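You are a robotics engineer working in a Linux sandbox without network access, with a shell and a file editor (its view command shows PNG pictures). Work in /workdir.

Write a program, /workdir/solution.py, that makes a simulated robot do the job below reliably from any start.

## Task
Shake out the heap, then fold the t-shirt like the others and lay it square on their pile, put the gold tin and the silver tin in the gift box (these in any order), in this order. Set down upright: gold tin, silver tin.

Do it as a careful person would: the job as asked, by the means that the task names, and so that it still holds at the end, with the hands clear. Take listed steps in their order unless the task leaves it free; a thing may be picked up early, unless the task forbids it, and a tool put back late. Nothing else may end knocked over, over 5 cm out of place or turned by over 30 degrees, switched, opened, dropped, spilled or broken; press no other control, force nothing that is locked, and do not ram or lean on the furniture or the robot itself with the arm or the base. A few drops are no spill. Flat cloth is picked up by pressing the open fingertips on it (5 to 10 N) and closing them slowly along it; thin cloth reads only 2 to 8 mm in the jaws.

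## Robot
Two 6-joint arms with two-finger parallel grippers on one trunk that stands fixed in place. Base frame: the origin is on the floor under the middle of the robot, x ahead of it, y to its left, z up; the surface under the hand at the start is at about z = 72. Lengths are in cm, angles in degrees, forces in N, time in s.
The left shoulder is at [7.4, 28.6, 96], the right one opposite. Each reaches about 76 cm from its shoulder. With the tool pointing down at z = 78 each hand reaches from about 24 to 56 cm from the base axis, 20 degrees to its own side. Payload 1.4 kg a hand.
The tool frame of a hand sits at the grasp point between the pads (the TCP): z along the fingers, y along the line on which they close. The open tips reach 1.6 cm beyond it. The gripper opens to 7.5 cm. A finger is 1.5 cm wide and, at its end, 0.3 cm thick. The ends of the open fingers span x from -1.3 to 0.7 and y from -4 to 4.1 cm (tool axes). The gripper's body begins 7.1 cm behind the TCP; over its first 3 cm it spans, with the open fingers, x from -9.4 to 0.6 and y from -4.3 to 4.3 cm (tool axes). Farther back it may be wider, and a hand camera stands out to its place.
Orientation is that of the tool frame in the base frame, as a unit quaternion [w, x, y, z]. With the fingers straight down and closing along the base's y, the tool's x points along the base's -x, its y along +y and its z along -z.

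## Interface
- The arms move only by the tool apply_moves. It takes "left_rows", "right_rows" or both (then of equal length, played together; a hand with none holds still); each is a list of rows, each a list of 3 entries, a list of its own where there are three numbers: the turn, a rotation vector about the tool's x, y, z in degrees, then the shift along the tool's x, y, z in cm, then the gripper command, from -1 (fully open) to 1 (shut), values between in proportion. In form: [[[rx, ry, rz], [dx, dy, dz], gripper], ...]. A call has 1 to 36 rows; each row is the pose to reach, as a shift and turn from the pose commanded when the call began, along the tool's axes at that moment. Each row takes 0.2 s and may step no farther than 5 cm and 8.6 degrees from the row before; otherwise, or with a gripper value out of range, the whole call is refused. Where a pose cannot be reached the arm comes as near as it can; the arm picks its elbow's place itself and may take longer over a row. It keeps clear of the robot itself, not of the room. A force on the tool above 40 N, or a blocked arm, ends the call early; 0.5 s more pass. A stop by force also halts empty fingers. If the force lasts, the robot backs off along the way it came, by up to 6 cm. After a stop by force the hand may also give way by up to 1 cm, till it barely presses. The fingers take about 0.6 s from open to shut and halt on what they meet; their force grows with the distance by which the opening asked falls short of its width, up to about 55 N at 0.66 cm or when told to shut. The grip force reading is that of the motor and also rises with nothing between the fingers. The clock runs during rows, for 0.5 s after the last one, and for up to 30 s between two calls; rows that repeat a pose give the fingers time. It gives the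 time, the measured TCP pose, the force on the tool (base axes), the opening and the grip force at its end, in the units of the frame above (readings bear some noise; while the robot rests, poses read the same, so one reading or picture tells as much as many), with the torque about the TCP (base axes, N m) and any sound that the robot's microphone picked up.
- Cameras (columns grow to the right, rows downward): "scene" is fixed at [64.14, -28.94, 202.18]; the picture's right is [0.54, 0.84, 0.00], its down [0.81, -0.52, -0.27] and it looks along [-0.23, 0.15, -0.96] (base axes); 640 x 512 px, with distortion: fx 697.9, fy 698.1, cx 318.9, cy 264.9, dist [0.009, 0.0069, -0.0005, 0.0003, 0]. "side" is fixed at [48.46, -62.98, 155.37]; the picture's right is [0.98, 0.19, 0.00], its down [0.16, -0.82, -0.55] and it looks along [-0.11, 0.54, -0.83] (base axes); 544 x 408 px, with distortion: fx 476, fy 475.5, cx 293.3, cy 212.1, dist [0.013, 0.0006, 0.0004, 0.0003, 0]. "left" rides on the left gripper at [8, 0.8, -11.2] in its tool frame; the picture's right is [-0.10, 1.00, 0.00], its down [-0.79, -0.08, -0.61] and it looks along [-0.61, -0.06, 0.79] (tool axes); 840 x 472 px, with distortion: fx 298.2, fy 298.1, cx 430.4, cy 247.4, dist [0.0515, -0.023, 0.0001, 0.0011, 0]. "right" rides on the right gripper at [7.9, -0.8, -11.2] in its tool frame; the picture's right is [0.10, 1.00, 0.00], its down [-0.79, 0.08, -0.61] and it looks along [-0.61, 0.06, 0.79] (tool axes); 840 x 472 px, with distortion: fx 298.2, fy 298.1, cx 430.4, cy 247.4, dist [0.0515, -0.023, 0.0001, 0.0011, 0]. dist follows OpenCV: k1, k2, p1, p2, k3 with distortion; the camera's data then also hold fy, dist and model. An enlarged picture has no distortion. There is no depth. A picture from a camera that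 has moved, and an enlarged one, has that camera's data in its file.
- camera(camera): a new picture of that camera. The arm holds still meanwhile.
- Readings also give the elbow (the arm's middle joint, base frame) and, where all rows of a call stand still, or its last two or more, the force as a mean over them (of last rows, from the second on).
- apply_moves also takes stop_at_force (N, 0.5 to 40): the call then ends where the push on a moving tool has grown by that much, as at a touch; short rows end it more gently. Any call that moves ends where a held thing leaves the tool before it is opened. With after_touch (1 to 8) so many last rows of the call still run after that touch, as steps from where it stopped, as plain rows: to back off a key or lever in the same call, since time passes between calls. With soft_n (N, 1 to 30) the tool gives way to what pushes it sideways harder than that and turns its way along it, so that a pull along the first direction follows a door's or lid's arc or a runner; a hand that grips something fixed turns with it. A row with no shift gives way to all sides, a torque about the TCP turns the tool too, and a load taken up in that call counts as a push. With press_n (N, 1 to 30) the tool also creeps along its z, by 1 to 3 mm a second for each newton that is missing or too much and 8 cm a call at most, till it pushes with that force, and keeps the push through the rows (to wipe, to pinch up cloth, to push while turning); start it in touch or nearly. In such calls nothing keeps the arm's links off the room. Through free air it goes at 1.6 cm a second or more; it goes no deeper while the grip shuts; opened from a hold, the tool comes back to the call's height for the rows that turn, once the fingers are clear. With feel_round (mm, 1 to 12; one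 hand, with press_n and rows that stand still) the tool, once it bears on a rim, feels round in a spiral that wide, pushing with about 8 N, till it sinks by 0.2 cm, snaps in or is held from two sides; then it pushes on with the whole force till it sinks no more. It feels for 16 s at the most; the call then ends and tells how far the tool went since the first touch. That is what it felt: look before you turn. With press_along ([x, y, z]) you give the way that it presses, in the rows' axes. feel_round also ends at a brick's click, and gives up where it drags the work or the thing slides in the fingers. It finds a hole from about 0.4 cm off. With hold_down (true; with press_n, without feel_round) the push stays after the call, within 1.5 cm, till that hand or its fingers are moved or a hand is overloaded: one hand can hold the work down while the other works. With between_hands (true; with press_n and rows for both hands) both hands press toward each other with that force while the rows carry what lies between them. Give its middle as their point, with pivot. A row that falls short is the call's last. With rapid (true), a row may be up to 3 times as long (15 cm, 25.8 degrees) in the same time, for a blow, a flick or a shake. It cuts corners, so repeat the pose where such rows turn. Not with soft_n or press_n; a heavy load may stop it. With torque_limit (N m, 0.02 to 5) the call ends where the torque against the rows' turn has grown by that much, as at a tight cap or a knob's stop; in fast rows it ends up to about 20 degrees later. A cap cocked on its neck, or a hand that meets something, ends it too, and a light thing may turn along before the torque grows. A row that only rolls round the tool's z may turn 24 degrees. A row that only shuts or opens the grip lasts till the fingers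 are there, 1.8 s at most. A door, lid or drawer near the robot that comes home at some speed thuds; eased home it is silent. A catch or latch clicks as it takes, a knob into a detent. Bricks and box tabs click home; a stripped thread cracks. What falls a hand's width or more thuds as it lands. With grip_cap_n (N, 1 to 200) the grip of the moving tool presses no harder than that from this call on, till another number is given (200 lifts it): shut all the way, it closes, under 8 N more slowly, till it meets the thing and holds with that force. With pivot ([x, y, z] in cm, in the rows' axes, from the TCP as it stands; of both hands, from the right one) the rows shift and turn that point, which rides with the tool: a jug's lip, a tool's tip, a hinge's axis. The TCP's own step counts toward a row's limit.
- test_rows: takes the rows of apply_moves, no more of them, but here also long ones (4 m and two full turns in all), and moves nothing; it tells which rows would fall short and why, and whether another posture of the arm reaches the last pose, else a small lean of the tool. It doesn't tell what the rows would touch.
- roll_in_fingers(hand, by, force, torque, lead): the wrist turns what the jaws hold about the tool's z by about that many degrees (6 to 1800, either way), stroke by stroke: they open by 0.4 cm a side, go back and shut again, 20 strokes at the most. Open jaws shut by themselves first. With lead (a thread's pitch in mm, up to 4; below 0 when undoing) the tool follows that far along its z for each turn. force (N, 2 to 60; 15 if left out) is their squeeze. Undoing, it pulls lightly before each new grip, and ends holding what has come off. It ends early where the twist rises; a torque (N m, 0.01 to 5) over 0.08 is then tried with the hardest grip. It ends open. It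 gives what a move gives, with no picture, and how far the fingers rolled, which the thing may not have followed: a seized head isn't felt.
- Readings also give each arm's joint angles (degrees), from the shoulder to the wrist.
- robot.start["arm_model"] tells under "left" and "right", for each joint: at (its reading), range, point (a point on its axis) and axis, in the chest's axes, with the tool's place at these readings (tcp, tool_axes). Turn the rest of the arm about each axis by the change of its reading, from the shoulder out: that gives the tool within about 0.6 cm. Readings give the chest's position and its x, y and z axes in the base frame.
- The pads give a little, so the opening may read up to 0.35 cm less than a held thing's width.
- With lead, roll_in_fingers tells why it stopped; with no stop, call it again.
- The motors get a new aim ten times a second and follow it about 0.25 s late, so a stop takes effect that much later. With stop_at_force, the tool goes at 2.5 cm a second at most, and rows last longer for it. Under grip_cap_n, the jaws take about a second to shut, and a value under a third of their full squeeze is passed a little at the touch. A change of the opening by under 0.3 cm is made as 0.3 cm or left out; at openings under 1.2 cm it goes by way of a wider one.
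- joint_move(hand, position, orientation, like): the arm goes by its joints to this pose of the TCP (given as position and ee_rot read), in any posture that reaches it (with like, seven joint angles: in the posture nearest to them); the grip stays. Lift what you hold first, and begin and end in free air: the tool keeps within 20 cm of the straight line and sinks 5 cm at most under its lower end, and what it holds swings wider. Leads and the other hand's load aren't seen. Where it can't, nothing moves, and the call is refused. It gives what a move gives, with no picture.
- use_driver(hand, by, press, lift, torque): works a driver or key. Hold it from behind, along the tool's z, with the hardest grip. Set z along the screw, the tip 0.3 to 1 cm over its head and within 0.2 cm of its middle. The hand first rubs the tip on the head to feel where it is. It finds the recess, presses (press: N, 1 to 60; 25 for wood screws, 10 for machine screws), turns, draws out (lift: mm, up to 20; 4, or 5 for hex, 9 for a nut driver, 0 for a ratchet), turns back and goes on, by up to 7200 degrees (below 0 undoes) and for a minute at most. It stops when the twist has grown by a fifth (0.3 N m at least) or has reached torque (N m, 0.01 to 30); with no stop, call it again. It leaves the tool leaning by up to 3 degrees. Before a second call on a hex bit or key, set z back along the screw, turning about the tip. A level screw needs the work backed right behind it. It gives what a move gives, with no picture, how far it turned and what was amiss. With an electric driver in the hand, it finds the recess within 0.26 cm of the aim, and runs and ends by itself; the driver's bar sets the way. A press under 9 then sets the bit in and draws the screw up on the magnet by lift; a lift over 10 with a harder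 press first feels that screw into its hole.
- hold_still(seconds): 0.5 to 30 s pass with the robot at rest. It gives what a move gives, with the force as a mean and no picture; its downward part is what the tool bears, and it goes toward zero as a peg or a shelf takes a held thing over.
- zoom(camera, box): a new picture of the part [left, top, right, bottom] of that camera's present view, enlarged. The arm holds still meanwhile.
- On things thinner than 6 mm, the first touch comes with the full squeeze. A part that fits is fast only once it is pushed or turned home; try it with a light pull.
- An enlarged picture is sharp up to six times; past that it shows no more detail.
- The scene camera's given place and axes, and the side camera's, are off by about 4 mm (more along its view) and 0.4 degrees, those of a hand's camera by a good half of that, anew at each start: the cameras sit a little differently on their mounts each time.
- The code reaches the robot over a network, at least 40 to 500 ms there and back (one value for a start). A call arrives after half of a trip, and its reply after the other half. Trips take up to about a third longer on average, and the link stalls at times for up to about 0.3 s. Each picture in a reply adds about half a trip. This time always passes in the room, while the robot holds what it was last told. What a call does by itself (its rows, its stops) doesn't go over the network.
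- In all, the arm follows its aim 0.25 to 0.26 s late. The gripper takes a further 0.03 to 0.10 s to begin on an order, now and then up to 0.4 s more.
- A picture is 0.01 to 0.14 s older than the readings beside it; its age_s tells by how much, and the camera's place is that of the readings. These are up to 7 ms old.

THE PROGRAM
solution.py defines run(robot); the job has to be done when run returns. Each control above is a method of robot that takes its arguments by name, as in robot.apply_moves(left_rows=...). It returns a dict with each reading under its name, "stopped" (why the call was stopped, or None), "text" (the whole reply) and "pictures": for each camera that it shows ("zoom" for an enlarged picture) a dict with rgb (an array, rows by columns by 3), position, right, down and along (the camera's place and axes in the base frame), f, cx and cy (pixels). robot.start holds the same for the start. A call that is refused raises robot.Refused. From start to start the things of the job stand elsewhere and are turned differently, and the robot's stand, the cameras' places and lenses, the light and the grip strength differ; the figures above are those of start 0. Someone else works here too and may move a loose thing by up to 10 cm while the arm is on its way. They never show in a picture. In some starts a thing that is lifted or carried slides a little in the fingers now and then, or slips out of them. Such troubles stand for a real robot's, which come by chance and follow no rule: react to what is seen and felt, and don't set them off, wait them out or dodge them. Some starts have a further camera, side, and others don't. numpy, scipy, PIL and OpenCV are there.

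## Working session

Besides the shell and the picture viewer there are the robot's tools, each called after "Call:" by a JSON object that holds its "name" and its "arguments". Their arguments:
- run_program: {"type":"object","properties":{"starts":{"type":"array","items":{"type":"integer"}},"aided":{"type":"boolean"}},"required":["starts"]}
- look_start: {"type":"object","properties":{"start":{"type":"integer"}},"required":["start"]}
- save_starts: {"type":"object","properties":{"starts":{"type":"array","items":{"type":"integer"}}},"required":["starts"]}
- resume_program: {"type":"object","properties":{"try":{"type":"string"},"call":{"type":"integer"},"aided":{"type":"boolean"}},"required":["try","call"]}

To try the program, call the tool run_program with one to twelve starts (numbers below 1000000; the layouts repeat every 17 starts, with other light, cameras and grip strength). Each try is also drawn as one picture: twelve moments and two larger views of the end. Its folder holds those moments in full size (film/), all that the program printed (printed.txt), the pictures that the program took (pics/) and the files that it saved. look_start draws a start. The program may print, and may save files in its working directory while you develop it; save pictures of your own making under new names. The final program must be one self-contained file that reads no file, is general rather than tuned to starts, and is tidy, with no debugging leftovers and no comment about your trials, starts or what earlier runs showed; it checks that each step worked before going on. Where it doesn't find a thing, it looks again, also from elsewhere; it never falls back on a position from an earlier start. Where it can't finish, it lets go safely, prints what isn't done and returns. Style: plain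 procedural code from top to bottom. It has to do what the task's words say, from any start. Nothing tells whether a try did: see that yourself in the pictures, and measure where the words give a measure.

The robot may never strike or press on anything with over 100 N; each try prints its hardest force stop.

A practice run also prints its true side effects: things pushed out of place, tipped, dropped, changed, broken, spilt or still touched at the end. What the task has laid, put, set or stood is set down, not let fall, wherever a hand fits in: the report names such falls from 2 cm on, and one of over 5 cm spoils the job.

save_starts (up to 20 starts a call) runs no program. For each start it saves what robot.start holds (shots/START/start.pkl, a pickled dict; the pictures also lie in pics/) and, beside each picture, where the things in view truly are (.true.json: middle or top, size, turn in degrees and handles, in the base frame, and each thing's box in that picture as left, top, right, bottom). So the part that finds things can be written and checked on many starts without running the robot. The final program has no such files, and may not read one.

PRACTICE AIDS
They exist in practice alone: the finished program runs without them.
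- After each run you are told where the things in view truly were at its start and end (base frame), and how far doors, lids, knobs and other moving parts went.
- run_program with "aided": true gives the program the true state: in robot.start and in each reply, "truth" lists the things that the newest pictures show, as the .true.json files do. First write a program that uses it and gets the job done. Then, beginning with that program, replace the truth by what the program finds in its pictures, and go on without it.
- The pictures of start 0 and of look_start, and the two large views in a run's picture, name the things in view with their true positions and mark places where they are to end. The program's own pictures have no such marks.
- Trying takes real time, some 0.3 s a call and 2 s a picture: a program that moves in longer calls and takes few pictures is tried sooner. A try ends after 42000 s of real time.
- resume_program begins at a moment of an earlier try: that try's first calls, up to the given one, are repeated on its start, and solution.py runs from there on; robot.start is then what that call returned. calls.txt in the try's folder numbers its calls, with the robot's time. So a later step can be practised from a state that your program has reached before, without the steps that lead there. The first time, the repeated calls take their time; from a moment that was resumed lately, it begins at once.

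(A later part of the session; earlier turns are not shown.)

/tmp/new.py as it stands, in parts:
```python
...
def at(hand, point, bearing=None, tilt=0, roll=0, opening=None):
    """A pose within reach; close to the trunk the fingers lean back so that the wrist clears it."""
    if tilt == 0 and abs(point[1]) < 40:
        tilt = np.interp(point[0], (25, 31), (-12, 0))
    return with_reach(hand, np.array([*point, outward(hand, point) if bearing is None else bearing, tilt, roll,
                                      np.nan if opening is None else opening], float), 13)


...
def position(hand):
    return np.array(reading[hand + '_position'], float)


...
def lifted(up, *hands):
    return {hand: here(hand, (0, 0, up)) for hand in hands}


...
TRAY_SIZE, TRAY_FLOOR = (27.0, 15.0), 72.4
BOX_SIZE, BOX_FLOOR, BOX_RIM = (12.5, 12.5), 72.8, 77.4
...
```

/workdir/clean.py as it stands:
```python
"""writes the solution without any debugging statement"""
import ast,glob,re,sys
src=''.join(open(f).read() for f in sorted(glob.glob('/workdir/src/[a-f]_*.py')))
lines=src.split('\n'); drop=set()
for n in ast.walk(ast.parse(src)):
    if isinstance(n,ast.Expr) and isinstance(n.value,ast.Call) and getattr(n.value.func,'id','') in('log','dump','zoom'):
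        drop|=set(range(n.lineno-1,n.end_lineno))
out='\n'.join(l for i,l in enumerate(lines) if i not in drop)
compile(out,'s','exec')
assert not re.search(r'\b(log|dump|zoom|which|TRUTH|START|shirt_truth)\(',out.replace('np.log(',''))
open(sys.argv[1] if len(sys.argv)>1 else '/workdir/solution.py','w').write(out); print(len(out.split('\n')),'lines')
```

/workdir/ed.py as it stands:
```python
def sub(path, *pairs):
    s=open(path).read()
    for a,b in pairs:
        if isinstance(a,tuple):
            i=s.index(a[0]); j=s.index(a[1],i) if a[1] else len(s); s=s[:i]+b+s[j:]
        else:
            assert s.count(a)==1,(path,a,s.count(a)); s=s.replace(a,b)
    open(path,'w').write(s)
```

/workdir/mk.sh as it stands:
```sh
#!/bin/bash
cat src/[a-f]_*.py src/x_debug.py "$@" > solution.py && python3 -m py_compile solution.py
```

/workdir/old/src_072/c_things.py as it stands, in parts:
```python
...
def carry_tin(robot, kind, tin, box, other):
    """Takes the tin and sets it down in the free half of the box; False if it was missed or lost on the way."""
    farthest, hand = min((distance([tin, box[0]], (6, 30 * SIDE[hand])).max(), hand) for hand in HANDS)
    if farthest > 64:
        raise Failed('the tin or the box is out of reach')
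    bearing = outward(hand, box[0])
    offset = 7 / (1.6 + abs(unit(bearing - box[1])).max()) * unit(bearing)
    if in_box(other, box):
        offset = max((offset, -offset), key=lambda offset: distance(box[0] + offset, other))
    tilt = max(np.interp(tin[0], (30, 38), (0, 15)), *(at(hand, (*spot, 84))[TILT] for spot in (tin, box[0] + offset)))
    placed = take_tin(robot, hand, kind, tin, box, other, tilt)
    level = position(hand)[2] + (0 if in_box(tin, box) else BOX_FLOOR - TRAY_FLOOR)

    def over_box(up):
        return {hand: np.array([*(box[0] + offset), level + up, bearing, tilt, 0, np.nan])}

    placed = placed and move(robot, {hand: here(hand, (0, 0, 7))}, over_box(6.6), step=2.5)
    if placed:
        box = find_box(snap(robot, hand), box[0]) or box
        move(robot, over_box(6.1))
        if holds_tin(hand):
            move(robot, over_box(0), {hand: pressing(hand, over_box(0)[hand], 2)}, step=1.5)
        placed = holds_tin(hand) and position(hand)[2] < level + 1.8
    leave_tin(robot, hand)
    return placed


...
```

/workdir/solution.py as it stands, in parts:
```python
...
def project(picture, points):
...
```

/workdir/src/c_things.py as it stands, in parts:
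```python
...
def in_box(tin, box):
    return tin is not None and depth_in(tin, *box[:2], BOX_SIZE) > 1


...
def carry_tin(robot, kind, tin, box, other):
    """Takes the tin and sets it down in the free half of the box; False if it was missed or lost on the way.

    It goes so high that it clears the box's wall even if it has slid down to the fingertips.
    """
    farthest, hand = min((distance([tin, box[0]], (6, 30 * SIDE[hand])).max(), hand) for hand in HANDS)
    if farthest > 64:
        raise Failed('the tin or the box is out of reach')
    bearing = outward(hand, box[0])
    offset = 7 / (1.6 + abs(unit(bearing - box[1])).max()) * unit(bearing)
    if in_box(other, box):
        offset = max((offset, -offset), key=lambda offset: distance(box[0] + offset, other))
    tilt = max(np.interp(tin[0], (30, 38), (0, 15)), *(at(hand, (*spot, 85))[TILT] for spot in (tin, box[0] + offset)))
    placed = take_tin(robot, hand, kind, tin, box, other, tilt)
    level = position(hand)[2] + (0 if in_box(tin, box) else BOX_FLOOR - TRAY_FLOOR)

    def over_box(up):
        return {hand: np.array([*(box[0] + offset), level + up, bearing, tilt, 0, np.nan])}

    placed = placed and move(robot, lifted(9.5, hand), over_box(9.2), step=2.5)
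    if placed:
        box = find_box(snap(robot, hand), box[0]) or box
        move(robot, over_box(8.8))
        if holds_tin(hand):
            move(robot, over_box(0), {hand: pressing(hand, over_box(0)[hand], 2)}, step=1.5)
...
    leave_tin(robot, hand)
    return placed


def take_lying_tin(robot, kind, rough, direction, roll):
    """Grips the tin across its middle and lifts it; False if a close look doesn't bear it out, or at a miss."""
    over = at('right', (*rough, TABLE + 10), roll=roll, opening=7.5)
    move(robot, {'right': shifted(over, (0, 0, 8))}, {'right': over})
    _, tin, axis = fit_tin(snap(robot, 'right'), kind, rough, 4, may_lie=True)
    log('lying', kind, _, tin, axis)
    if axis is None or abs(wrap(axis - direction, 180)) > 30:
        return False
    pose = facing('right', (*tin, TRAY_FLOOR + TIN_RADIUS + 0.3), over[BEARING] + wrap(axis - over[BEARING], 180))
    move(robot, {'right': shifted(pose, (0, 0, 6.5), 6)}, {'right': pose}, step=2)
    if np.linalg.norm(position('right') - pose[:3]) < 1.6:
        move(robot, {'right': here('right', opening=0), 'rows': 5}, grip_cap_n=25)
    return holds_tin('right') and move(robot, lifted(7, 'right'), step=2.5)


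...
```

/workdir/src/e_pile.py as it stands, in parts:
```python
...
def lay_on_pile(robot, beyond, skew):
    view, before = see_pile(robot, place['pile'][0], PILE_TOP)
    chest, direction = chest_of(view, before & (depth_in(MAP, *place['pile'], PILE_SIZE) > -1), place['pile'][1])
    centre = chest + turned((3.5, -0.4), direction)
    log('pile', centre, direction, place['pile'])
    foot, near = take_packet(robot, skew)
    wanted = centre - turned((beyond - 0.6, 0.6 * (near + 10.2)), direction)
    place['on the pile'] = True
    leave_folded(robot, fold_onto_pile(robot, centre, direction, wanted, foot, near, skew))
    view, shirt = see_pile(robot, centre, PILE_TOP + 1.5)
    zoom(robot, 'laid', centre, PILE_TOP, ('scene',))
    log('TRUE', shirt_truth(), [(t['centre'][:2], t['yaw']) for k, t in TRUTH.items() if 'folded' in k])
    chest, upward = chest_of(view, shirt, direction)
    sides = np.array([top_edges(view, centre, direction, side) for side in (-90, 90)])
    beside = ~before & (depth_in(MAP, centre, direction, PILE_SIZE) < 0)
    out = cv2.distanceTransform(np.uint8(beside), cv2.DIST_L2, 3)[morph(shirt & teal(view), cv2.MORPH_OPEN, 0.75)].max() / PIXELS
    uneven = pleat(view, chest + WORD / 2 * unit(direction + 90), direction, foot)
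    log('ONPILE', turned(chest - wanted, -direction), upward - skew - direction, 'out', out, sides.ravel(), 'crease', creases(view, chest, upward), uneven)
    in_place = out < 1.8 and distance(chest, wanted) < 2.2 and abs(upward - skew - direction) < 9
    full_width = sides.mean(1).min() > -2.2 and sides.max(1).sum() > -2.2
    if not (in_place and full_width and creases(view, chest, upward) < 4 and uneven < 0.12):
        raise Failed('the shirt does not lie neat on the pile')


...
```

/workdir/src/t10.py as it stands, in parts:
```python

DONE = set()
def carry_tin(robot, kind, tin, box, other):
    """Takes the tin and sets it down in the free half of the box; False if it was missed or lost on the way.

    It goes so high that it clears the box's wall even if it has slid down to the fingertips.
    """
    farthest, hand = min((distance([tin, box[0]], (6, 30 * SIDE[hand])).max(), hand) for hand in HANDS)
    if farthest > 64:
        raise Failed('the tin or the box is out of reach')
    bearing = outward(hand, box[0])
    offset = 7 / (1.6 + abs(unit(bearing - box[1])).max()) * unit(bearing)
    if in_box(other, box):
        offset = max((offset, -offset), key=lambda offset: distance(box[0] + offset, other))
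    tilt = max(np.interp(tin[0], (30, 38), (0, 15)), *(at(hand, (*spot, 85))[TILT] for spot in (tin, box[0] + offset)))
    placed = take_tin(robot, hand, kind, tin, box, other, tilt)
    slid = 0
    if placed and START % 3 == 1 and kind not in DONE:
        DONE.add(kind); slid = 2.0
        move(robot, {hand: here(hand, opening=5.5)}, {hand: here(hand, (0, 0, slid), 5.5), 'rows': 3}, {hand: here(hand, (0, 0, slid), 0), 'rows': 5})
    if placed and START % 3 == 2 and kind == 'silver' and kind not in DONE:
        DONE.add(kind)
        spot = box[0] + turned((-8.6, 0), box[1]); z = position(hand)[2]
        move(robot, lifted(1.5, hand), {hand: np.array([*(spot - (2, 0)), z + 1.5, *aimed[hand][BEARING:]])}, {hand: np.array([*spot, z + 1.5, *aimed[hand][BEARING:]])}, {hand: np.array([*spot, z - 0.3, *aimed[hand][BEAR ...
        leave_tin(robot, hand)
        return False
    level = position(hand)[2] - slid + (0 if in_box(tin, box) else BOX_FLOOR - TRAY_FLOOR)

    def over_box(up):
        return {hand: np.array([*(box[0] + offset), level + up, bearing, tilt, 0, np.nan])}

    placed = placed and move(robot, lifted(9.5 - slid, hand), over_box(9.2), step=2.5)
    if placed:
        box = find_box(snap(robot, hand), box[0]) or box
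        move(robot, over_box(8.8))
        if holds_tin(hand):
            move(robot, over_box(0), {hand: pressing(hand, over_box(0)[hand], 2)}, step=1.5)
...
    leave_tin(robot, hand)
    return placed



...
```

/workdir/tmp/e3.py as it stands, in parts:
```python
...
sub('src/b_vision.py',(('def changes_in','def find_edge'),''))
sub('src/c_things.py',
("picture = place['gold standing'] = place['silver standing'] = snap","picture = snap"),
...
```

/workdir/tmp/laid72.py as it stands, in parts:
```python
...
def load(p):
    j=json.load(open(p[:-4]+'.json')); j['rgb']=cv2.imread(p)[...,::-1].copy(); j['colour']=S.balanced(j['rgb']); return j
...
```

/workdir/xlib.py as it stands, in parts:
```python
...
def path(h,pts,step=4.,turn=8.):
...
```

```bash
cd /workdir && python3 - <<'E'
from ed import sub
sub('src/e_pile.py',("uneven < 0.12","uneven < 0.09"))
sub('src/c_things.py',
("""    level = position(hand)[2] + (0 if in_box(tin, box) else BOX_FLOOR - TRAY_FLOOR)
""","""    level = position(hand)[2] + (0 if in_box(tin, box) else BOX_FLOOR - TRAY_FLOOR)
    box = box[0] + 0.7 * (position(hand)[:2] - tin), box[1]  # in the hand's own readings
"""),
("lifted(9.5, hand), over_box(9.2), step=2.5)","lifted(9.5, hand), over_box(9.2), over_box(5.8), step=2.5)"),
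("over_box(8.8)","over_box(6.1)"),
("at(hand, (*spot, 85))","at(hand, (*spot, 84))"))
s=open('src/c_things.py').read()
c=s[s.index('def carry_tin'):s.index('def take_lying_tin')]
t=open('src/t10.py').read()
pre=t[t.index('    slid = 0'):t.index('    level = position(hand)[2] - slid')]
pre=pre.replace("START % 3 == 1","START in (187, 190, 193, 196)").replace("START % 3 == 2","START in (198, 192)")
c=c.replace("    level = position(hand)[2] + (0",pre+"    level = position(hand)[2] - slid + (0").replace('lifted(9.5,','lifted(9.5 - slid,')
open('src/t10.py','w').write('\n\nDONE = set()\n'+c+t[t.index('def run'):].replace('780','480'))
E
./mk.sh src/t10.py; python3 clean.py old/solution_final.py
```

```text
1792 lines
```

Call:
{"name": "run_program", "arguments": {"starts": [187,188,189,190,192,193,194,196,197,198], "aided": true}}

```text
start 187: the program ran to its end; ended at 75 s after 34 calls; force stops 0; side effects: none; picture: runs/074_start187/film.png
truly, at the start (base frame, cm): teal promo t-shirt middle [53.8, -41.2, 75.5], its own corners (two of the hem, then the upper outer ends) [[59.9, -38.7, 72.1], [54.8, -43.4, 72.1], [43.0, -40.1, 72.1], [51.4, -37.2, 72.1]], the middle of its top edge [52.3, -39.0, 79.7], 17% lying open; gold tin middle [42.5, 0.9, 75.3], turned -113.0 degrees; gift box top [53.4, -7.9, 72.8], turned -113.0 degrees; silver tin middle [39.6, -5.9, 75.3], turned -113.0 degrees; barcode reader clear key middle [36.6, 23.8, 76.3], slid to -0.0 (shut 0.0, open 0.2); barcode reader power key middle [38.0, 26.2, 76.3], slid to -0.0 (shut 0.0, open 0.2); barcode reader middle [39.0, 24.0, 74.2], turned -30.0 degrees; gift tray middle [47.9, -5.5, 72.5], turned -113.0 degrees; gift box middle [53.4, -7.9, 74.9], turned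 -113.0 degrees
truly, at the end (base frame, cm): teal promo t-shirt middle [53.8, -41.2, 75.5], its own corners (two of the hem, then the upper outer ends) [[59.9, -38.7, 72.1], [54.8, -43.4, 72.1], [43.0, -40.1, 72.1], [51.4, -37.2, 72.1]], the middle of its top edge [52.3, -39.0, 79.7], 17% lying open; gold tin middle [57.0, -5.8, 75.7], turned -128.0 degrees; gift box top [53.4, -7.9, 72.8], turned -112.0 degrees; silver tin middle [51.8, -9.3, 75.7], turned -123.0 degrees; barcode reader power key middle [38.0, 26.2, 76.3], slid to -0.0 (shut 0.0, open 0.2); barcode reader clear key middle [36.6, 23.8, 76.3], slid to -0.0 (shut 0.0, open 0.2); barcode reader middle [39.0, 24.0, 74.2], turned -30.0 degrees; strawberry wafer pack middle [57.0, 38.5, 73.1], turned -86.0 degrees
truly, parts that move: barcode reader clear key slides from 0 (shut) to 2 (open) mm: -0 at the start, -0 to -0 on the way, -0 at the end; barcode reader power key slides from 0 (shut) to 2 (open) mm: -0 at the start, -0 to -0 on the way, -0 at the end

start 188: the program ran to its end; ended at 57 s after 32 calls; force stops 0; side effects: none; picture: runs/074_start188/film.png
truly, at the start (base frame, cm): teal promo t-shirt middle [45.2, -38.9, 75.5], its own corners (two of the hem, then the upper outer ends) [[39.1, -41.4, 72.1], [44.2, -36.6, 72.1], [56.0, -39.9, 72.1], [47.5, -42.8, 72.1]], the middle of its top edge [46.7, -41.1, 79.6], 17% lying open; gold tin middle [34.0, 5.5, 75.3], turned -102.0 degrees; gift box top [46.5, -1.0, 72.8], turned -102.0 degrees; silver tin middle [32.5, -1.8, 75.3], turned -102.0 degrees; gift tray middle [40.6, 0.3, 72.5], turned -102.0 degrees; gift box middle [46.5, -1.0, 74.9], turned -102.0 degrees; barcode reader clear key middle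 [31.6, 28.8, 76.3], slid to -0.0 (shut 0.0, open 0.2); barcode reader middle [34.0, 29.0, 74.2], turned -30.0 degrees; barcode reader power key middle [33.0, 31.2, 76.3], slid to -0.0 (shut 0.0, open 0.2)
truly, at the end (base frame, cm): teal promo t-shirt middle [45.2, -38.9, 75.5], its own corners (two of the hem, then the upper outer ends) [[39.1, -41.4, 72.1], [44.2, -36.6, 72.1], [56.0, -39.9, 72.1], [47.5, -42.8, 72.1]], the middle of its top edge [46.7, -41.1, 79.6], 17% lying open; gold tin middle [48.5, 0.9, 75.7], turned -117.0 degrees; gift box top [46.4, -1.0, 72.8], turned -102.0 degrees; silver tin middle [43.4, -2.4, 75.7], turned -114.0 degrees; barcode reader power key middle [33.0, 31.2, 76.3], slid to -0.0 (shut 0.0, open 0.2); barcode reader clear key middle [31.6, 28.8, 76.3], slid to -0.0 (shut 0.0, open 0.2); barcode reader middle [34.0, 29.0, 74.2], turned -30.0 degrees; strawberry wafer pack middle [52.0, 43.5, 73.1], turned -86.0 degrees; folded teal t-shirt middle [45.2, -72.7, 77.8], turned -89.0 degrees; folded teal t-shirt middle [45.9, -72.1, 75.7], turned -88.0 degrees; folded teal t-shirt middle [45.0, -72.9, 73.6], turned -91.0 degrees; t-shirt board middle [45.2, -72.8, 72.3], turned -89.0 degrees
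truly, parts that move: barcode reader clear key slides from 0 (shut) to 2 (open) mm: -0 at the start, -0 to -0 on the way, -0 at the end; barcode reader power key slides from 0 (shut) to 2 (open) mm: -0 at the start, -0 to -0 on the way, -0 at the end

start 189: the program ran to its end; ended at 66 s after 32 calls; force stops 0; side effects: none; picture: runs/074_start189/film.png
truly, at the start (base frame, cm): teal promo t-shirt middle [46.3, -32.1, 75.6], its own corners (two of the hem, then the upper outer ends) [[45.9, -39.5, 72.2], [44.2, -30.9, 74.0], [56.4, -30.6, 72.1], [38.6, -37.5, 72.1]], the middle of its top edge [51.1, -22.8, 72.3], 17% lying open; gold tin middle [34.3, 10.2, 75.3], turned -102.0 degrees; gift box top [46.7, 3.7, 72.8], turned -102.0 degrees; silver tin middle [32.7, 3.0, 75.3], turned -102.0 degrees; gift tray middle [40.9, 5.0, 72.5], turned -102.0 degrees; gift box middle [46.7, 3.7, 74.9], turned -102.0 degrees; barcode reader clear key middle [31.6, 33.8, 76.3], slid to -0.0 (shut 0.0, open 0.2); barcode reader power key middle [33.0, 36.2, 76.3], slid to -0.0 (shut 0.0, open 0.2); barcode reader middle [34.0, 34.0, 74.2], turned -30.0 degrees
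truly, at the end (base frame, cm): teal promo t-shirt middle [46.3, -32.1, 75.6], its own corners (two of the hem, then the upper outer ends) [[45.9, -39.5, 72.2], [44.2, -30.9, 74.0], [56.4, -30.6, 72.1], [38.6, -37.5, 72.1]], the middle of its top edge [51.1, -22.8, 72.3], 17% lying open; gold tin middle [48.7, 1.9, 75.7], turned -72.0 degrees; gift box top [46.7, 3.7, 72.8], turned -102.0 degrees; silver tin middle [44.6, 5.4, 75.7], turned -91.0 degrees; barcode reader power key middle [33.0, 36.2, 76.3], slid to -0.0 (shut 0.0, open 0.2); barcode reader clear key middle [31.6, 33.8, 76.3], slid to -0.0 (shut 0.0, open 0.2); barcode reader middle [34.0, 34.0, 74.2], turned -30.0 degrees; folded teal t-shirt middle [46.0, -60.1, 77.8], turned -111.0 degrees; folded teal t-shirt middle [46.5, -59.9, 75.7], turned -110.0 degrees; folded teal t-shirt middle [45.8, -60.1, 73.6], turned -113.0 degrees; t-shirt board middle [46.0, -60.2, 72.3], turned -111.0 degrees; strawberry wafer pack middle [52.0, 48.5, 73.1], turned -86.0 degrees
truly, parts that move: barcode reader clear key slides from 0 (shut) to 2 (open) mm: -0 at the start, -0 to -0 on the way, -0 at the end; barcode reader power key slides from 0 (shut) to 2 (open) mm: -0 at the start, -0 to -0 on the way, -0 at the end

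start 190: the program ran to its end; ended at 70 s after 34 calls; force stops 0; side effects: none; picture: runs/074_start190/film.png
truly, at the start (base frame, cm): teal promo t-shirt middle [45.2, -33.9, 75.5], its own corners (two of the hem, then the upper outer ends) [[39.1, -36.4, 72.1], [44.2, -31.6, 72.1], [56.0, -34.9, 72.1], [47.5, -37.8, 72.1]], the middle of its top edge [46.7, -36.1, 79.6], 17% lying open; gold tin middle [33.2, 9.6, 75.3], turned -88.0 degrees; gift box top [46.8, 6.4, 72.8], turned -88.0 degrees; silver tin middle [33.4, 2.2, 75.3], turned -88.0 degrees; barcode reader power key middle [33.0, 36.2, 76.3], slid to -0.0 (shut 0.0, open 0.2); barcode reader clear key middle [31.6, 33.8, 76.3], slid to -0.0 (shut 0.0, open 0.2); barcode reader middle [34.0, 34.0, 74.2], turned -30.0 degrees; strawberry wafer pack middle [52.0, 48.5, 73.1], turned -86.0 degrees; gift tray middle [40.8, 6.2, 72.5], turned -88.0 degrees; gift box middle [46.8, 6.4, 74.9], turned -88.0 degrees
truly, at the end (base frame, cm): teal promo t-shirt middle [45.2, -33.9, 75.5], its own corners (two of the hem, then the upper outer ends) [[39.1, -36.4, 72.1], [44.2, -31.6, 72.1], [56.0, -34.9, 72.1], [47.5, -37.8, 72.1]], the middle of its top edge [46.7, -36.1, 79.6], 17% lying open; gold tin middle [49.7, 4.0, 75.7], turned -60.0 degrees; gift box top [46.3, 6.4, 72.8], turned -89.0 degrees; silver tin middle [44.4, 7.3, 75.7], turned -77.0 degrees; barcode reader power key middle [33.0, 36.2, 76.3], slid to -0.0 (shut 0.0, open 0.2); barcode reader clear key middle [31.6, 33.8, 76.3], slid to -0.0 (shut 0.0, open 0.2); barcode reader middle [34.0, 34.0, 74.2], turned -30.0 degrees; folded teal t-shirt middle [41.5, -69.0, 77.8], turned -98.0 degrees; folded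 teal t-shirt middle [42.0, -69.1, 75.7], turned -97.0 degrees; folded teal t-shirt middle [41.4, -69.8, 73.6], turned -100.0 degrees; t-shirt board middle [41.5, -69.1, 72.3], turned -98.0 degrees; strawberry wafer pack middle [52.0, 48.5, 73.1], turned -86.0 degrees
truly, parts that move: barcode reader power key slides from 0 (shut) to 2 (open) mm: -0 at the start, -0 to -0 on the way, -0 at the end; barcode reader clear key slides from 0 (shut) to 2 (open) mm: -0 at the start, -0 to -0 on the way, -0 at the end

start 192: the program ran to its end; ended at 91 s after 43 calls; force stops 0; side effects: none; picture: runs/074_start192/film.png
truly, at the start (base frame, cm): teal promo t-shirt middle [50.2, -28.9, 75.5], its own corners (two of the hem, then the upper outer ends) [[44.1, -31.4, 72.1], [49.2, -26.6, 72.1], [61.0, -29.9, 72.1], [52.5, -32.8, 72.1]], the middle of its top edge [51.7, -31.1, 79.6], 17% lying open; gold tin middle [39.6, 11.5, 75.3], turned -79.0 degrees; gift box top [53.5, 10.4, 72.8], turned -79.0 degrees; silver tin middle [41.0, 4.3, 75.3], turned -79.0 degrees; barcode reader clear key middle [36.6, 38.8, 76.3], slid to -0.0 (shut 0.0, open 0.2); barcode reader power key middle [38.0, 41.2, 76.3], slid to -0.0 (shut 0.0, open 0.2); barcode reader middle [39.0, 39.0, 74.2], turned -30.0 degrees; strawberry wafer pack middle [57.0, 53.5, 73.1], turned -86.0 degrees; gift tray middle [47.6, 9.3, 72.5], turned -79.0 degrees; gift box middle [53.5, 10.4, 74.9], turned -79.0 degrees
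truly, at the end (base frame, cm): teal promo t-shirt middle [50.2, -28.9, 75.5], its own corners (two of the hem, then the upper outer ends) [[44.1, -31.4, 72.1], [49.2, -26.6, 72.1], [61.0, -29.9, 72.1], [52.5, -32.8, 72.1]], the middle of its top edge [51.7, -31.1, 79.6], 17% lying open; gold tin middle [57.0, 9.5, 75.7], turned -53.0 degrees; gift box top [54.2, 10.6, 72.8], turned -79.0 degrees; silver tin middle [51.2, 12.0, 75.7], turned -112.0 degrees; barcode reader clear key middle [36.6, 38.8, 76.3], slid to -0.0 (shut 0.0, open 0.2); barcode reader power key middle [38.0, 41.2, 76.3], slid to -0.0 (shut 0.0, open 0.2); barcode reader middle [39.0, 39.0, 74.2], turned -30.0 degrees; folded teal t-shirt middle [52.3, -65.0, 77.8], turned -70.0 degrees; folded teal t-shirt middle [52.7, -64.3, 75.7], turned -69.0 degrees; folded teal t-shirt middle [52.4, -64.8, 73.6], turned -71.0 degrees; t-shirt board middle [52.3, -65.0, 72.3], turned -70.0 degrees; strawberry wafer pack middle [57.0, 53.5, 73.1], turned -86.0 degrees
truly, parts that move: barcode reader clear key slides from 0 (shut) to 2 (open) mm: -0 at the start, -0 to -0 on the way, -0 at the end; barcode reader power key slides from 0 (shut) to 2 (open) mm: -0 at the start, -0 to -0 on the way, -0 at the end

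start 193: the program ran to its end; ended at 99 s after 45 calls; force stops 0; side effects: none; picture: runs/074_start193/film.png
truly, at the start (base frame, cm): teal promo t-shirt middle [52.7, -37.9, 75.6], its own corners (two of the hem, then the upper outer ends) [[53.1, -30.6, 72.3], [54.8, -39.1, 74.0], [42.6, -39.5, 72.1], [60.4, -32.5, 72.1]], the middle of its top edge [47.9, -47.2, 72.3], 16% lying open; gold tin middle [36.8, 6.5, 75.3], turned -94.0 degrees; gift box top [50.0, 1.8, 72.8], turned -94.0 degrees; silver tin middle [36.3, -0.9, 75.3], turned -94.0 degrees; gift tray middle [44.1, 2.3, 72.5], turned -94.0 degrees; gift box middle [50.0, 1.8, 74.9], turned -94.0 degrees; barcode reader clear key middle [36.6, 28.8, 76.3], slid to -0.0 (shut 0.0, open 0.2); barcode reader middle [39.0, 29.0, 74.2], turned -30.0 degrees; barcode reader power key middle [38.0, 31.2, 76.3], slid to -0.0 (shut 0.0, open 0.2)
truly, at the end (base frame, cm): teal promo t-shirt middle [52.7, -37.9, 75.6], its own corners (two of the hem, then the upper outer ends) [[53.1, -30.6, 72.3], [54.8, -39.1, 74.0], [42.6, -39.5, 72.1], [60.4, -32.5, 72.1]], the middle of its top edge [47.9, -47.2, 72.3], 16% lying open; gold tin middle [53.5, -0.5, 75.7], turned -65.0 degrees; gift box top [50.5, 1.9, 72.8], turned -93.0 degrees; silver tin middle [48.2, 3.5, 75.7], turned -82.0 degrees; barcode reader power key middle [38.0, 31.2, 76.3], slid to -0.0 (shut 0.0, open 0.2); barcode reader clear key middle [36.6, 28.8, 76.3], slid to -0.0 (shut 0.0, open 0.2); barcode reader middle [39.0, 29.0, 74.2], turned -30.0 degrees; folded teal t-shirt middle [49.8, -68.2, 77.8], turned -80.0 degrees; folded teal t-shirt middle [50.4, -67.1, 75.7], turned -79.0 degrees; folded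 teal t-shirt middle [50.0, -67.8, 73.6], turned -82.0 degrees; strawberry wafer pack middle [57.0, 43.5, 73.1], turned -86.0 degrees; t-shirt board middle [49.8, -68.3, 72.3], turned -80.0 degrees
truly, parts that move: barcode reader clear key slides from 0 (shut) to 2 (open) mm: -0 at the start, -0 to -0 on the way, -0 at the end; barcode reader power key slides from 0 (shut) to 2 (open) mm: -0 at the start, -0 to -0 on the way, -0 at the end

start 194: the program ran to its end; ended at 61 s after 32 calls; force stops 0; side effects: none; picture: runs/074_start194/film.png
truly, at the start (base frame, cm): teal promo t-shirt middle [51.3, -42.1, 75.6], its own corners (two of the hem, then the upper outer ends) [[50.9, -49.5, 72.3], [49.2, -40.9, 74.0], [61.4, -40.6, 72.1], [43.6, -47.5, 72.1]], the middle of its top edge [56.1, -32.8, 72.3], 17% lying open; gold tin middle [41.4, -0.6, 75.3], turned -110.0 degrees; gift box top [52.9, -8.7, 72.8], turned -110.0 degrees; silver tin middle [38.9, -7.6, 75.3], turned -110.0 degrees; barcode reader power key middle [38.0, 26.2, 76.3], slid to -0.0 (shut 0.0, open 0.2); barcode reader clear key middle [36.6, 23.8, 76.3], slid to -0.0 (shut 0.0, open 0.2); barcode reader middle [39.0, 24.0, 74.2], turned -30.0 degrees; gift tray middle [47.2, -6.6, 72.5], turned -110.0 degrees; gift box middle [52.9, -8.7, 74.9], turned -110.0 degrees; strawberry wafer pack middle [57.0, 38.5, 73.1], turned -86.0 degrees
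truly, at the end (base frame, cm): teal promo t-shirt middle [51.3, -42.1, 75.6], its own corners (two of the hem, then the upper outer ends) [[50.9, -49.5, 72.3], [49.2, -40.9, 74.0], [61.4, -40.6, 72.1], [43.6, -47.5, 72.1]], the middle of its top edge [56.1, -32.8, 72.3], 17% lying open; gold tin middle [54.5, -7.5, 75.7], turned -125.0 degrees; gift box top [52.9, -8.6, 72.8], turned -109.0 degrees; silver tin middle [49.8, -10.5, 75.7], turned -119.0 degrees; barcode reader power key middle [38.0, 26.2, 76.3], slid to -0.0 (shut 0.0, open 0.2); barcode reader clear key middle [36.6, 23.8, 76.3], slid to -0.0 (shut 0.0, open 0.2); barcode reader middle [39.0, 24.0, 74.2], turned -30.0 degrees; strawberry wafer pack middle [57.0, 38.5, 73.1], turned -86.0 degrees; folded teal t-shirt middle [48.1, -78.9, 77.8], turned -96.0 degrees; folded teal t-shirt middle [48.6, -78.8, 75.7], turned -95.0 degrees; folded teal t-shirt middle [48.0, -79.6, 73.6], turned -98.0 degrees
truly, parts that move: barcode reader power key slides from 0 (shut) to 2 (open) mm: -0 at the start, -0 to -0 on the way, -0 at the end; barcode reader clear key slides from 0 (shut) to 2 (open) mm: -0 at the start, -0 to -0 on the way, -0 at the end

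start 196: the program ran to its end; ended at 74 s after 34 calls; force stops 0; side effects: none; picture: runs/074_start196/film.png
truly, at the start (base frame, cm): teal promo t-shirt middle [40.2, -33.9, 75.5], its own corners (two of the hem, then the upper outer ends) [[34.1, -36.4, 72.1], [39.2, -31.6, 72.1], [51.0, -34.9, 72.1], [42.5, -37.8, 72.1]], the middle of its top edge [41.7, -36.1, 79.6], 17% lying open; gold tin middle [27.5, 11.6, 75.3], turned -81.0 degrees; gift box top [41.5, 10.0, 72.8], turned -81.0 degrees; silver tin middle [28.7, 4.3, 75.3], turned -81.0 degrees; gift tray middle [35.5, 9.1, 72.5], turned -81.0 degrees; gift box middle [41.5, 10.0, 74.9], turned -81.0 degrees; barcode reader clear key middle [26.6, 33.8, 76.3], slid to -0.0 (shut 0.0, open 0.2); barcode reader middle [29.0, 34.0, 74.2], turned -30.0 degrees; barcode reader power key middle [28.0, 36.2, 76.3], slid to -0.0 (shut 0.0, open 0.2)
truly, at the end (base frame, cm): teal promo t-shirt middle [40.2, -33.9, 75.5], its own corners (two of the hem, then the upper outer ends) [[34.1, -36.4, 72.1], [39.2, -31.6, 72.1], [51.0, -34.9, 72.1], [42.5, -37.8, 72.1]], the middle of its top edge [41.7, -36.1, 79.6], 17% lying open; gold tin middle [44.5, 8.2, 75.7], turned -59.0 degrees; gift box top [41.5, 10.0, 72.8], turned -81.0 degrees; silver tin middle [39.4, 10.8, 75.7], turned -61.0 degrees; barcode reader power key middle [28.0, 36.2, 76.3], slid to -0.0 (shut 0.0, open 0.2); barcode reader clear key middle [26.6, 33.8, 76.3], slid to -0.0 (shut 0.0, open 0.2); barcode reader middle [29.0, 34.0, 74.2], turned -30.0 degrees; folded teal t-shirt middle [41.8, -69.1, 77.8], turned -111.0 degrees; strawberry wafer pack middle [47.0, 48.5, 73.1], turned -86.0 degrees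; folded teal t-shirt middle [42.4, -69.0, 75.7], turned -110.0 degrees; folded teal t-shirt middle [41.6, -69.2, 73.6], turned -113.0 degrees; t-shirt board middle [41.8, -69.2, 72.3], turned -111.0 degrees; gift box middle [41.5, 10.0, 74.9], turned -81.0 degrees; gift tray middle [35.5, 9.1, 72.5], turned -81.0 degrees
truly, parts that move: barcode reader clear key slides from 0 (shut) to 2 (open) mm: -0 at the start, -0 to -0 on the way, -0 at the end; barcode reader power key slides from 0 (shut) to 2 (open) mm: -0 at the start, -0 to -0 on the way, -0 at the end

start 197: the program ran to its end; ended at 61 s after 32 calls; force stops 0; side effects: none; picture: runs/074_start197/film.png
truly, at the start (base frame, cm): teal promo t-shirt middle [52.7, -37.9, 75.6], its own corners (two of the hem, then the upper outer ends) [[53.1, -30.6, 72.3], [54.8, -39.1, 74.0], [42.6, -39.5, 72.1], [60.4, -32.5, 72.1]], the middle of its top edge [47.9, -47.2, 72.3], 16% lying open; gold tin middle [37.2, 4.4, 75.3], turned -83.0 degrees; gift box top [51.1, 2.5, 72.8], turned -83.0 degrees; silver tin middle [38.1, -2.9, 75.3], turned -83.0 degrees; barcode reader power key middle [38.0, 31.2, 76.3], slid to -0.0 (shut 0.0, open 0.2); barcode reader clear key middle [36.6, 28.8, 76.3], slid to -0.0 (shut 0.0, open 0.2); barcode reader middle [39.0, 29.0, 74.2], turned -30.0 degrees; strawberry wafer pack middle [57.0, 43.5, 73.1], turned -86.0 degrees; gift tray middle [45.1, 1.7, 72.5], turned -83.0 degrees
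truly, at the end (base frame, cm): teal promo t-shirt middle [52.7, -37.9, 75.6], its own corners (two of the hem, then the upper outer ends) [[53.1, -30.6, 72.3], [54.8, -39.1, 74.0], [42.6, -39.5, 72.1], [60.4, -32.5, 72.1]], the middle of its top edge [47.9, -47.2, 72.3], 16% lying open; gold tin middle [53.1, 1.1, 75.7], turned -66.0 degrees; gift box top [50.9, 2.5, 72.8], turned -83.0 degrees; silver tin middle [48.4, 3.8, 75.7], turned -69.0 degrees; barcode reader middle [39.0, 29.0, 74.2], turned -30.0 degrees; folded teal t-shirt middle [50.6, -68.4, 77.8], turned -75.0 degrees; folded teal t-shirt middle [51.1, -67.3, 75.7], turned -74.0 degrees; folded teal t-shirt middle [50.8, -68.0, 73.6], turned -76.0 degrees; t-shirt board middle [50.6, -68.5, 72.3], turned -75.0 degrees
truly, parts that move: barcode reader power key slides from 0 (shut) to 2 (open) mm: -0 at the start, -0 to -0 on the way, -0 at the end; barcode reader clear key slides from 0 (shut) to 2 (open) mm: -0 at the start, -0 to -0 on the way, -0 at the end

start 198: the program ran to its end; ended at 86 s after 43 calls; force stops 0; side effects: none; picture: runs/074_start198/film.png
truly, at the start (base frame, cm): teal promo t-shirt middle [56.3, -47.1, 75.6], its own corners (two of the hem, then the upper outer ends) [[55.9, -54.5, 72.3], [54.2, -45.9, 74.0], [66.4, -45.6, 72.1], [48.6, -52.5, 72.1]], the middle of its top edge [61.1, -37.8, 72.3], 17% lying open; gold tin middle [42.8, -5.8, 75.3], turned -90.0 degrees; gift box top [56.3, -9.4, 72.8], turned -90.0 degrees; silver tin middle [42.8, -13.2, 75.3], turned -90.0 degrees; barcode reader clear key middle [41.6, 18.8, 76.3], slid to -0.0 (shut 0.0, open 0.2); barcode reader power key middle [43.0, 21.2, 76.3],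 slid to -0.0 (shut 0.0, open 0.2); barcode reader middle [44.0, 19.0, 74.2], turned -30.0 degrees; gift tray middle [50.3, -9.5, 72.5], turned -90.0 degrees; gift box middle [56.3, -9.4, 74.9], turned -90.0 degrees
truly, at the end (base frame, cm): teal promo t-shirt middle [56.3, -47.1, 75.6], its own corners (two of the hem, then the upper outer ends) [[55.9, -54.5, 72.3], [54.2, -45.9, 74.0], [66.4, -45.6, 72.1], [48.6, -52.5, 72.1]], the middle of its top edge [61.1, -37.8, 72.3], 17% lying open; gold tin middle [59.5, -8.8, 75.7], turned -98.0 degrees; gift box top [56.5, -9.7, 72.8], turned -87.0 degrees; silver tin middle [53.8, -10.8, 75.7], turned -74.0 degrees; barcode reader power key middle [43.0, 21.2, 76.3], slid to -0.0 (shut 0.0, open 0.2); barcode reader clear key middle [41.6, 18.8, 76.3], slid to -0.0 (shut 0.0, open 0.2); barcode reader middle [44.0, 19.0, 74.2], turned -30.0 degrees
truly, parts that move: barcode reader clear key slides from 0 (shut) to 2 (open) mm: -0 at the start, -0 to -0 on the way, -0 at the end; barcode reader power key slides from 0 (shut) to 2 (open) mm: -0 at the start, -0 to -0 on the way, -0 at the end
```

```bash
cd /workdir && python3 clean.py && diff old/solution_071.py solution.py; grep -nE "open\(|truth|log\(|START\b" solution.py | grep -v "np.log"; awk 'length>130' solution.py | wc -l
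```

```text
1792 lines
839,841c839,843
<     move(robot, {hand: pose(seen, 4.5, bearing, 6 if in_box(tin, box) else 6.8)}, {hand: pose(seen, 0, bearing)}, step=2)
<     if np.linalg.norm(position(hand) - (*seen, grip)) < 1.3:
<         move(robot, {hand: here(hand, opening=0), 'rows': 5}, grip_cap_n=25)
---
>     for spot in (seen, seen - unit(bearing)):
>         move(robot, {hand: pose(spot, 4.5, bearing, 6 if in_box(tin, box) else 6.8)}, {hand: pose(spot, 0, bearing)}, step=2)
>         if np.linalg.norm(position(hand) - (*spot, grip)) < 1.3:
>             move(robot, {hand: here(hand, opening=0), 'rows': 5}, grip_cap_n=25)
>             break
856c858,861
<     """Takes the tin and sets it down in the free half of the box; False if it was missed or lost on the way."""
---
>     """Takes the tin and sets it down in the free half of the box; False if it was missed or lost on the way.
> 
>     It goes so high that it clears the box's wall even if it has slid down to the fingertips.
>     """
866a872
>     box = box[0] + 0.7 * (position(hand)[:2] - tin), box[1]  # in the hand's own readings
871c877
<     placed = placed and move(robot, {hand: here(hand, (0, 0, 7))}, over_box(6.6), step=2.5)
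---
>     placed = placed and move(robot, lifted(9.5, hand), over_box(9.2), over_box(5.8), step=2.5)
877c883
<         placed = holds_tin(hand) and position(hand)[2] < level + 1.8
---
>         placed = holds_tin(hand) and position(hand)[2] < level + 3.5
1716c1722
<     if not (in_place and full_width and creases(view, chest, upward) < 4 and uneven < 0.12):
---
>     if not (in_place and full_width and creases(view, chest, upward) < 4 and uneven < 0.09):
1733c1739
< PATIENCE = 1450  # the time after which a shirt that came out badly is not begun anew
---
> PATIENCE = 2800  # the time after which a shirt that came out badly is not begun anew
0
```

Call:
{"name": "run_program", "arguments": {"starts": [203]}}

```text
start 203: the program ran to its end; ended at 265 s after 174 calls; force stops 2, the hardest at 44 N; side effects: none; picture: runs/075_start203/film.png
truly, at the start (base frame, cm): teal promo t-shirt middle [12.5, -56.5, 75.5], its own corners (two of the hem, then the upper outer ends) [[18.6, -59.1, 72.1], [11.6, -58.8, 72.1], [5.6, -48.1, 72.1], [13.6, -52.1, 72.1]], the middle of its top edge [13.0, -53.9, 79.7], 17% lying open; gold tin middle [27.4, -18.3, 75.3], turned -137.0 degrees; gift box top [33.8, -30.7, 72.8], turned -137.0 degrees; silver tin middle [21.9, -23.3, 75.3], turned -137.0 degrees; gift box middle [33.8, -30.7, 74.9], turned -137.0 degrees; barcode reader clear key middle [46.2, 1.6, 76.3], slid to -0.0 (shut 0.0, open 0.2); gift tray middle [29.7, -26.3, 72.5], turned -137.0 degrees; barcode reader power key middle [48.9, 2.3, 76.3], slid to -0.0 (shut 0.0, open 0.2); barcode reader middle [48.1, 0.0, 74.2], turned -75.0 degrees
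truly, at the end (base frame, cm): teal promo t-shirt middle [12.5, -56.5, 75.5], its own corners (two of the hem, then the upper outer ends) [[18.6, -59.1, 72.1], [11.6, -58.8, 72.1], [5.6, -48.1, 72.1], [13.6, -52.1, 72.1]], the middle of its top edge [13.0, -53.9, 79.7], 17% lying open; gold tin middle [33.7, -26.2, 75.7], turned -21.0 degrees; gift box top [30.6, -26.9, 72.8], turned -138.0 degrees; silver tin middle [20.2, -22.1, 75.3], turned -134.0 degrees; gift box middle [30.6, -26.9, 74.9], turned -138.0 degrees; gift tray middle [28.0, -25.0, 72.5], turned -137.0 degrees
truly, parts that move: barcode reader clear key slides from 0 (shut) to 2 (open) mm: -0 at the start, -0 to -0 on the way, -0 at the end; barcode reader power key slides from 0 (shut) to 2 (open) mm: -0 at the start, -0 to -0 on the way, -0 at the end
Not done: folding the shirt onto the pile; the table does not lie in front of both arms.
Not done: putting the silver tin in the gift box; the silver tin was not set down in the box.
```

```bash
cd /workdir && python3 - <<'E'
import cv2,glob,numpy as np,json,os
import solution as S
ps=sorted(glob.glob('runs/075_start203/pics/*.png'))
ims=[];prev=''
for p in ps:
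    n=os.path.basename(p)[:-4]
    if n.startswith('000') or ('scene' in n and 'scene' in prev): prev=n; continue
    prev=n; im=cv2.imread(p); j=json.load(open(p[:-4]+'.json'))
    if 'scene' in n:
        u,v=S.project(j,np.array([29,-26,75.])).astype(int); im=im[max(v-90,0):v+90,max(u-135,0):u+135]
    else: im=im[:400,130:730]
    im=cv2.resize(im,(330,220),interpolation=cv2.INTER_CUBIC); im=np.uint8(255*(im/255.)**0.75); cv2.putText(im,n,(3,14),0,.5,(0,255,255),1); ims.append(im)
while len(ims)%5: ims.append(ims[0]*0)
cv2.imwrite('tmp/m203.png',np.vstack([np.hstack(ims[i:i+5]) for i in range(0,len(ims),5)]))
E
awk '{printf "%s:%s:%s ", $1,$2,substr($4,1,4)} NF>4{print $0}' runs/075_start203/calls.txt
```

```text
1:3.8:appl 2:4.0:came 3:4.6:came 4:6.9:appl 5:7.1:came 6:9.7:appl 7:11.2:appl 8:11.3:came 9:11.9:test 10:15.1:appl 11:15.3:came 12:17.1:appl 13:18.7:appl 14:20.0:appl 15:21.4:appl 16:24.9:appl 17:25.0:came 18:29.5:appl 19:29.7:came 20:34.5:appl 21:36.0:appl 22:37.4:appl 23:40.3:appl 24:40.4:came 25:45.6:appl 26:45.8:came 27:51.1:appl 28:53.7:appl 29:54.9:appl 30:58.2:appl 31:60.5:appl 32:61.4:appl 33:62.2:appl 34:62.4:came 35:65.1:appl 36:67.8:appl 37:71.0:appl 38:72.0:appl 39:73.4:appl 40:76.1:appl 41:76.2:came 42:79.8:appl 43:80.0:came 44:83.5:appl 45:86.2:appl 46:87.4:appl 47:88.9:appl 48:90.5:appl 49:91.4:appl 50:91.5:came 51:93.5:appl 52:96.3:appl 53:99.7:appl 54:100.7:appl 55:102.2:appl 56:105.0:appl 57:105.2:came 58:105.7:test 59:108.2:appl 60:108.3:came 61:110.1:appl 62:113.0:appl 63:115.8:appl 64:116.0:came 65:117.0:appl 66:118.6:appl 67:120.5:appl 68:122.0:appl 69:125.0:appl 70:125.2:came 71:126.5:came 72:127.1:came 73:127.7:test 74:130.3:appl 75:130.5:came 76:131.8:appl 77:132.8:appl 78:134.1:appl 79:135.1:appl 80:136.2:appl 81:137.6:appl 82:140.5:appl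 83:140.6:came 84:149.8:came 85:150.3:test 86:150.4:test 87:150.6:test 88:150.7:test 89:150.9:test 90:151.0:test 91:151.2:test 92:153.8:appl 93:154.0:came 94:155.2:appl 95:156.3:appl 96:157.6:appl 97:158.6:appl 98:159.7:appl 99:161.1:appl 100:163.9:appl 101:164.1:came 102:173.5:came 103:174.1:test 104:174.2:test 105:174.4:test 106:174.5:test 107:174.7:test 108:174.8:test 109:175.0:test 110:177.6:appl 111:177.8:came 112:179.1:appl 113:180.1:appl 114:181.3:appl 115:182.4:appl 116:183.4:appl 117:184.9:appl 118:187.8:appl 119:187.9:came 120:196.5:came 121:197.0:test 122:197.1:test 123:197.3:test 124:197.4:test 125:197.6:test 126:197.7:test 127:197.9:test 128:200.5:appl 129:200.7:came 130:202.0:appl 131:203.0:appl 132:204.3:appl 133:205.3:appl 134:206.2:appl 135:207.6:appl 136:210.5:appl 137:210.6:came 138:218.7:came 139:219.2:test 140:219.3:test 141:219.5:test 142:219.6:test 143:219.8:test 144:219.9:test 145:220.1:test 146:222.7:appl 147:222.9:came 148:224.4:appl 149:225.5:appl 150:226.8:appl 151:227.8:appl 152:228.8:appl 153:230.3:appl 154:233.2:appl 155:233.3:came 156:241.3:came 157:241.8:test 158:242.0:test 159:242.1:test 160:242.3:test 161:242.4:test 162:242.6:test 163:242.7:test 164:245.4:appl 165:245.5:came 166:246.8:appl 167:247.8:appl 168:249.1:appl 169:250.2:appl 170:251.0:appl 171:252.4:appl 172:255.3:appl 173:255.4:came 174:264.8:appl 
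```

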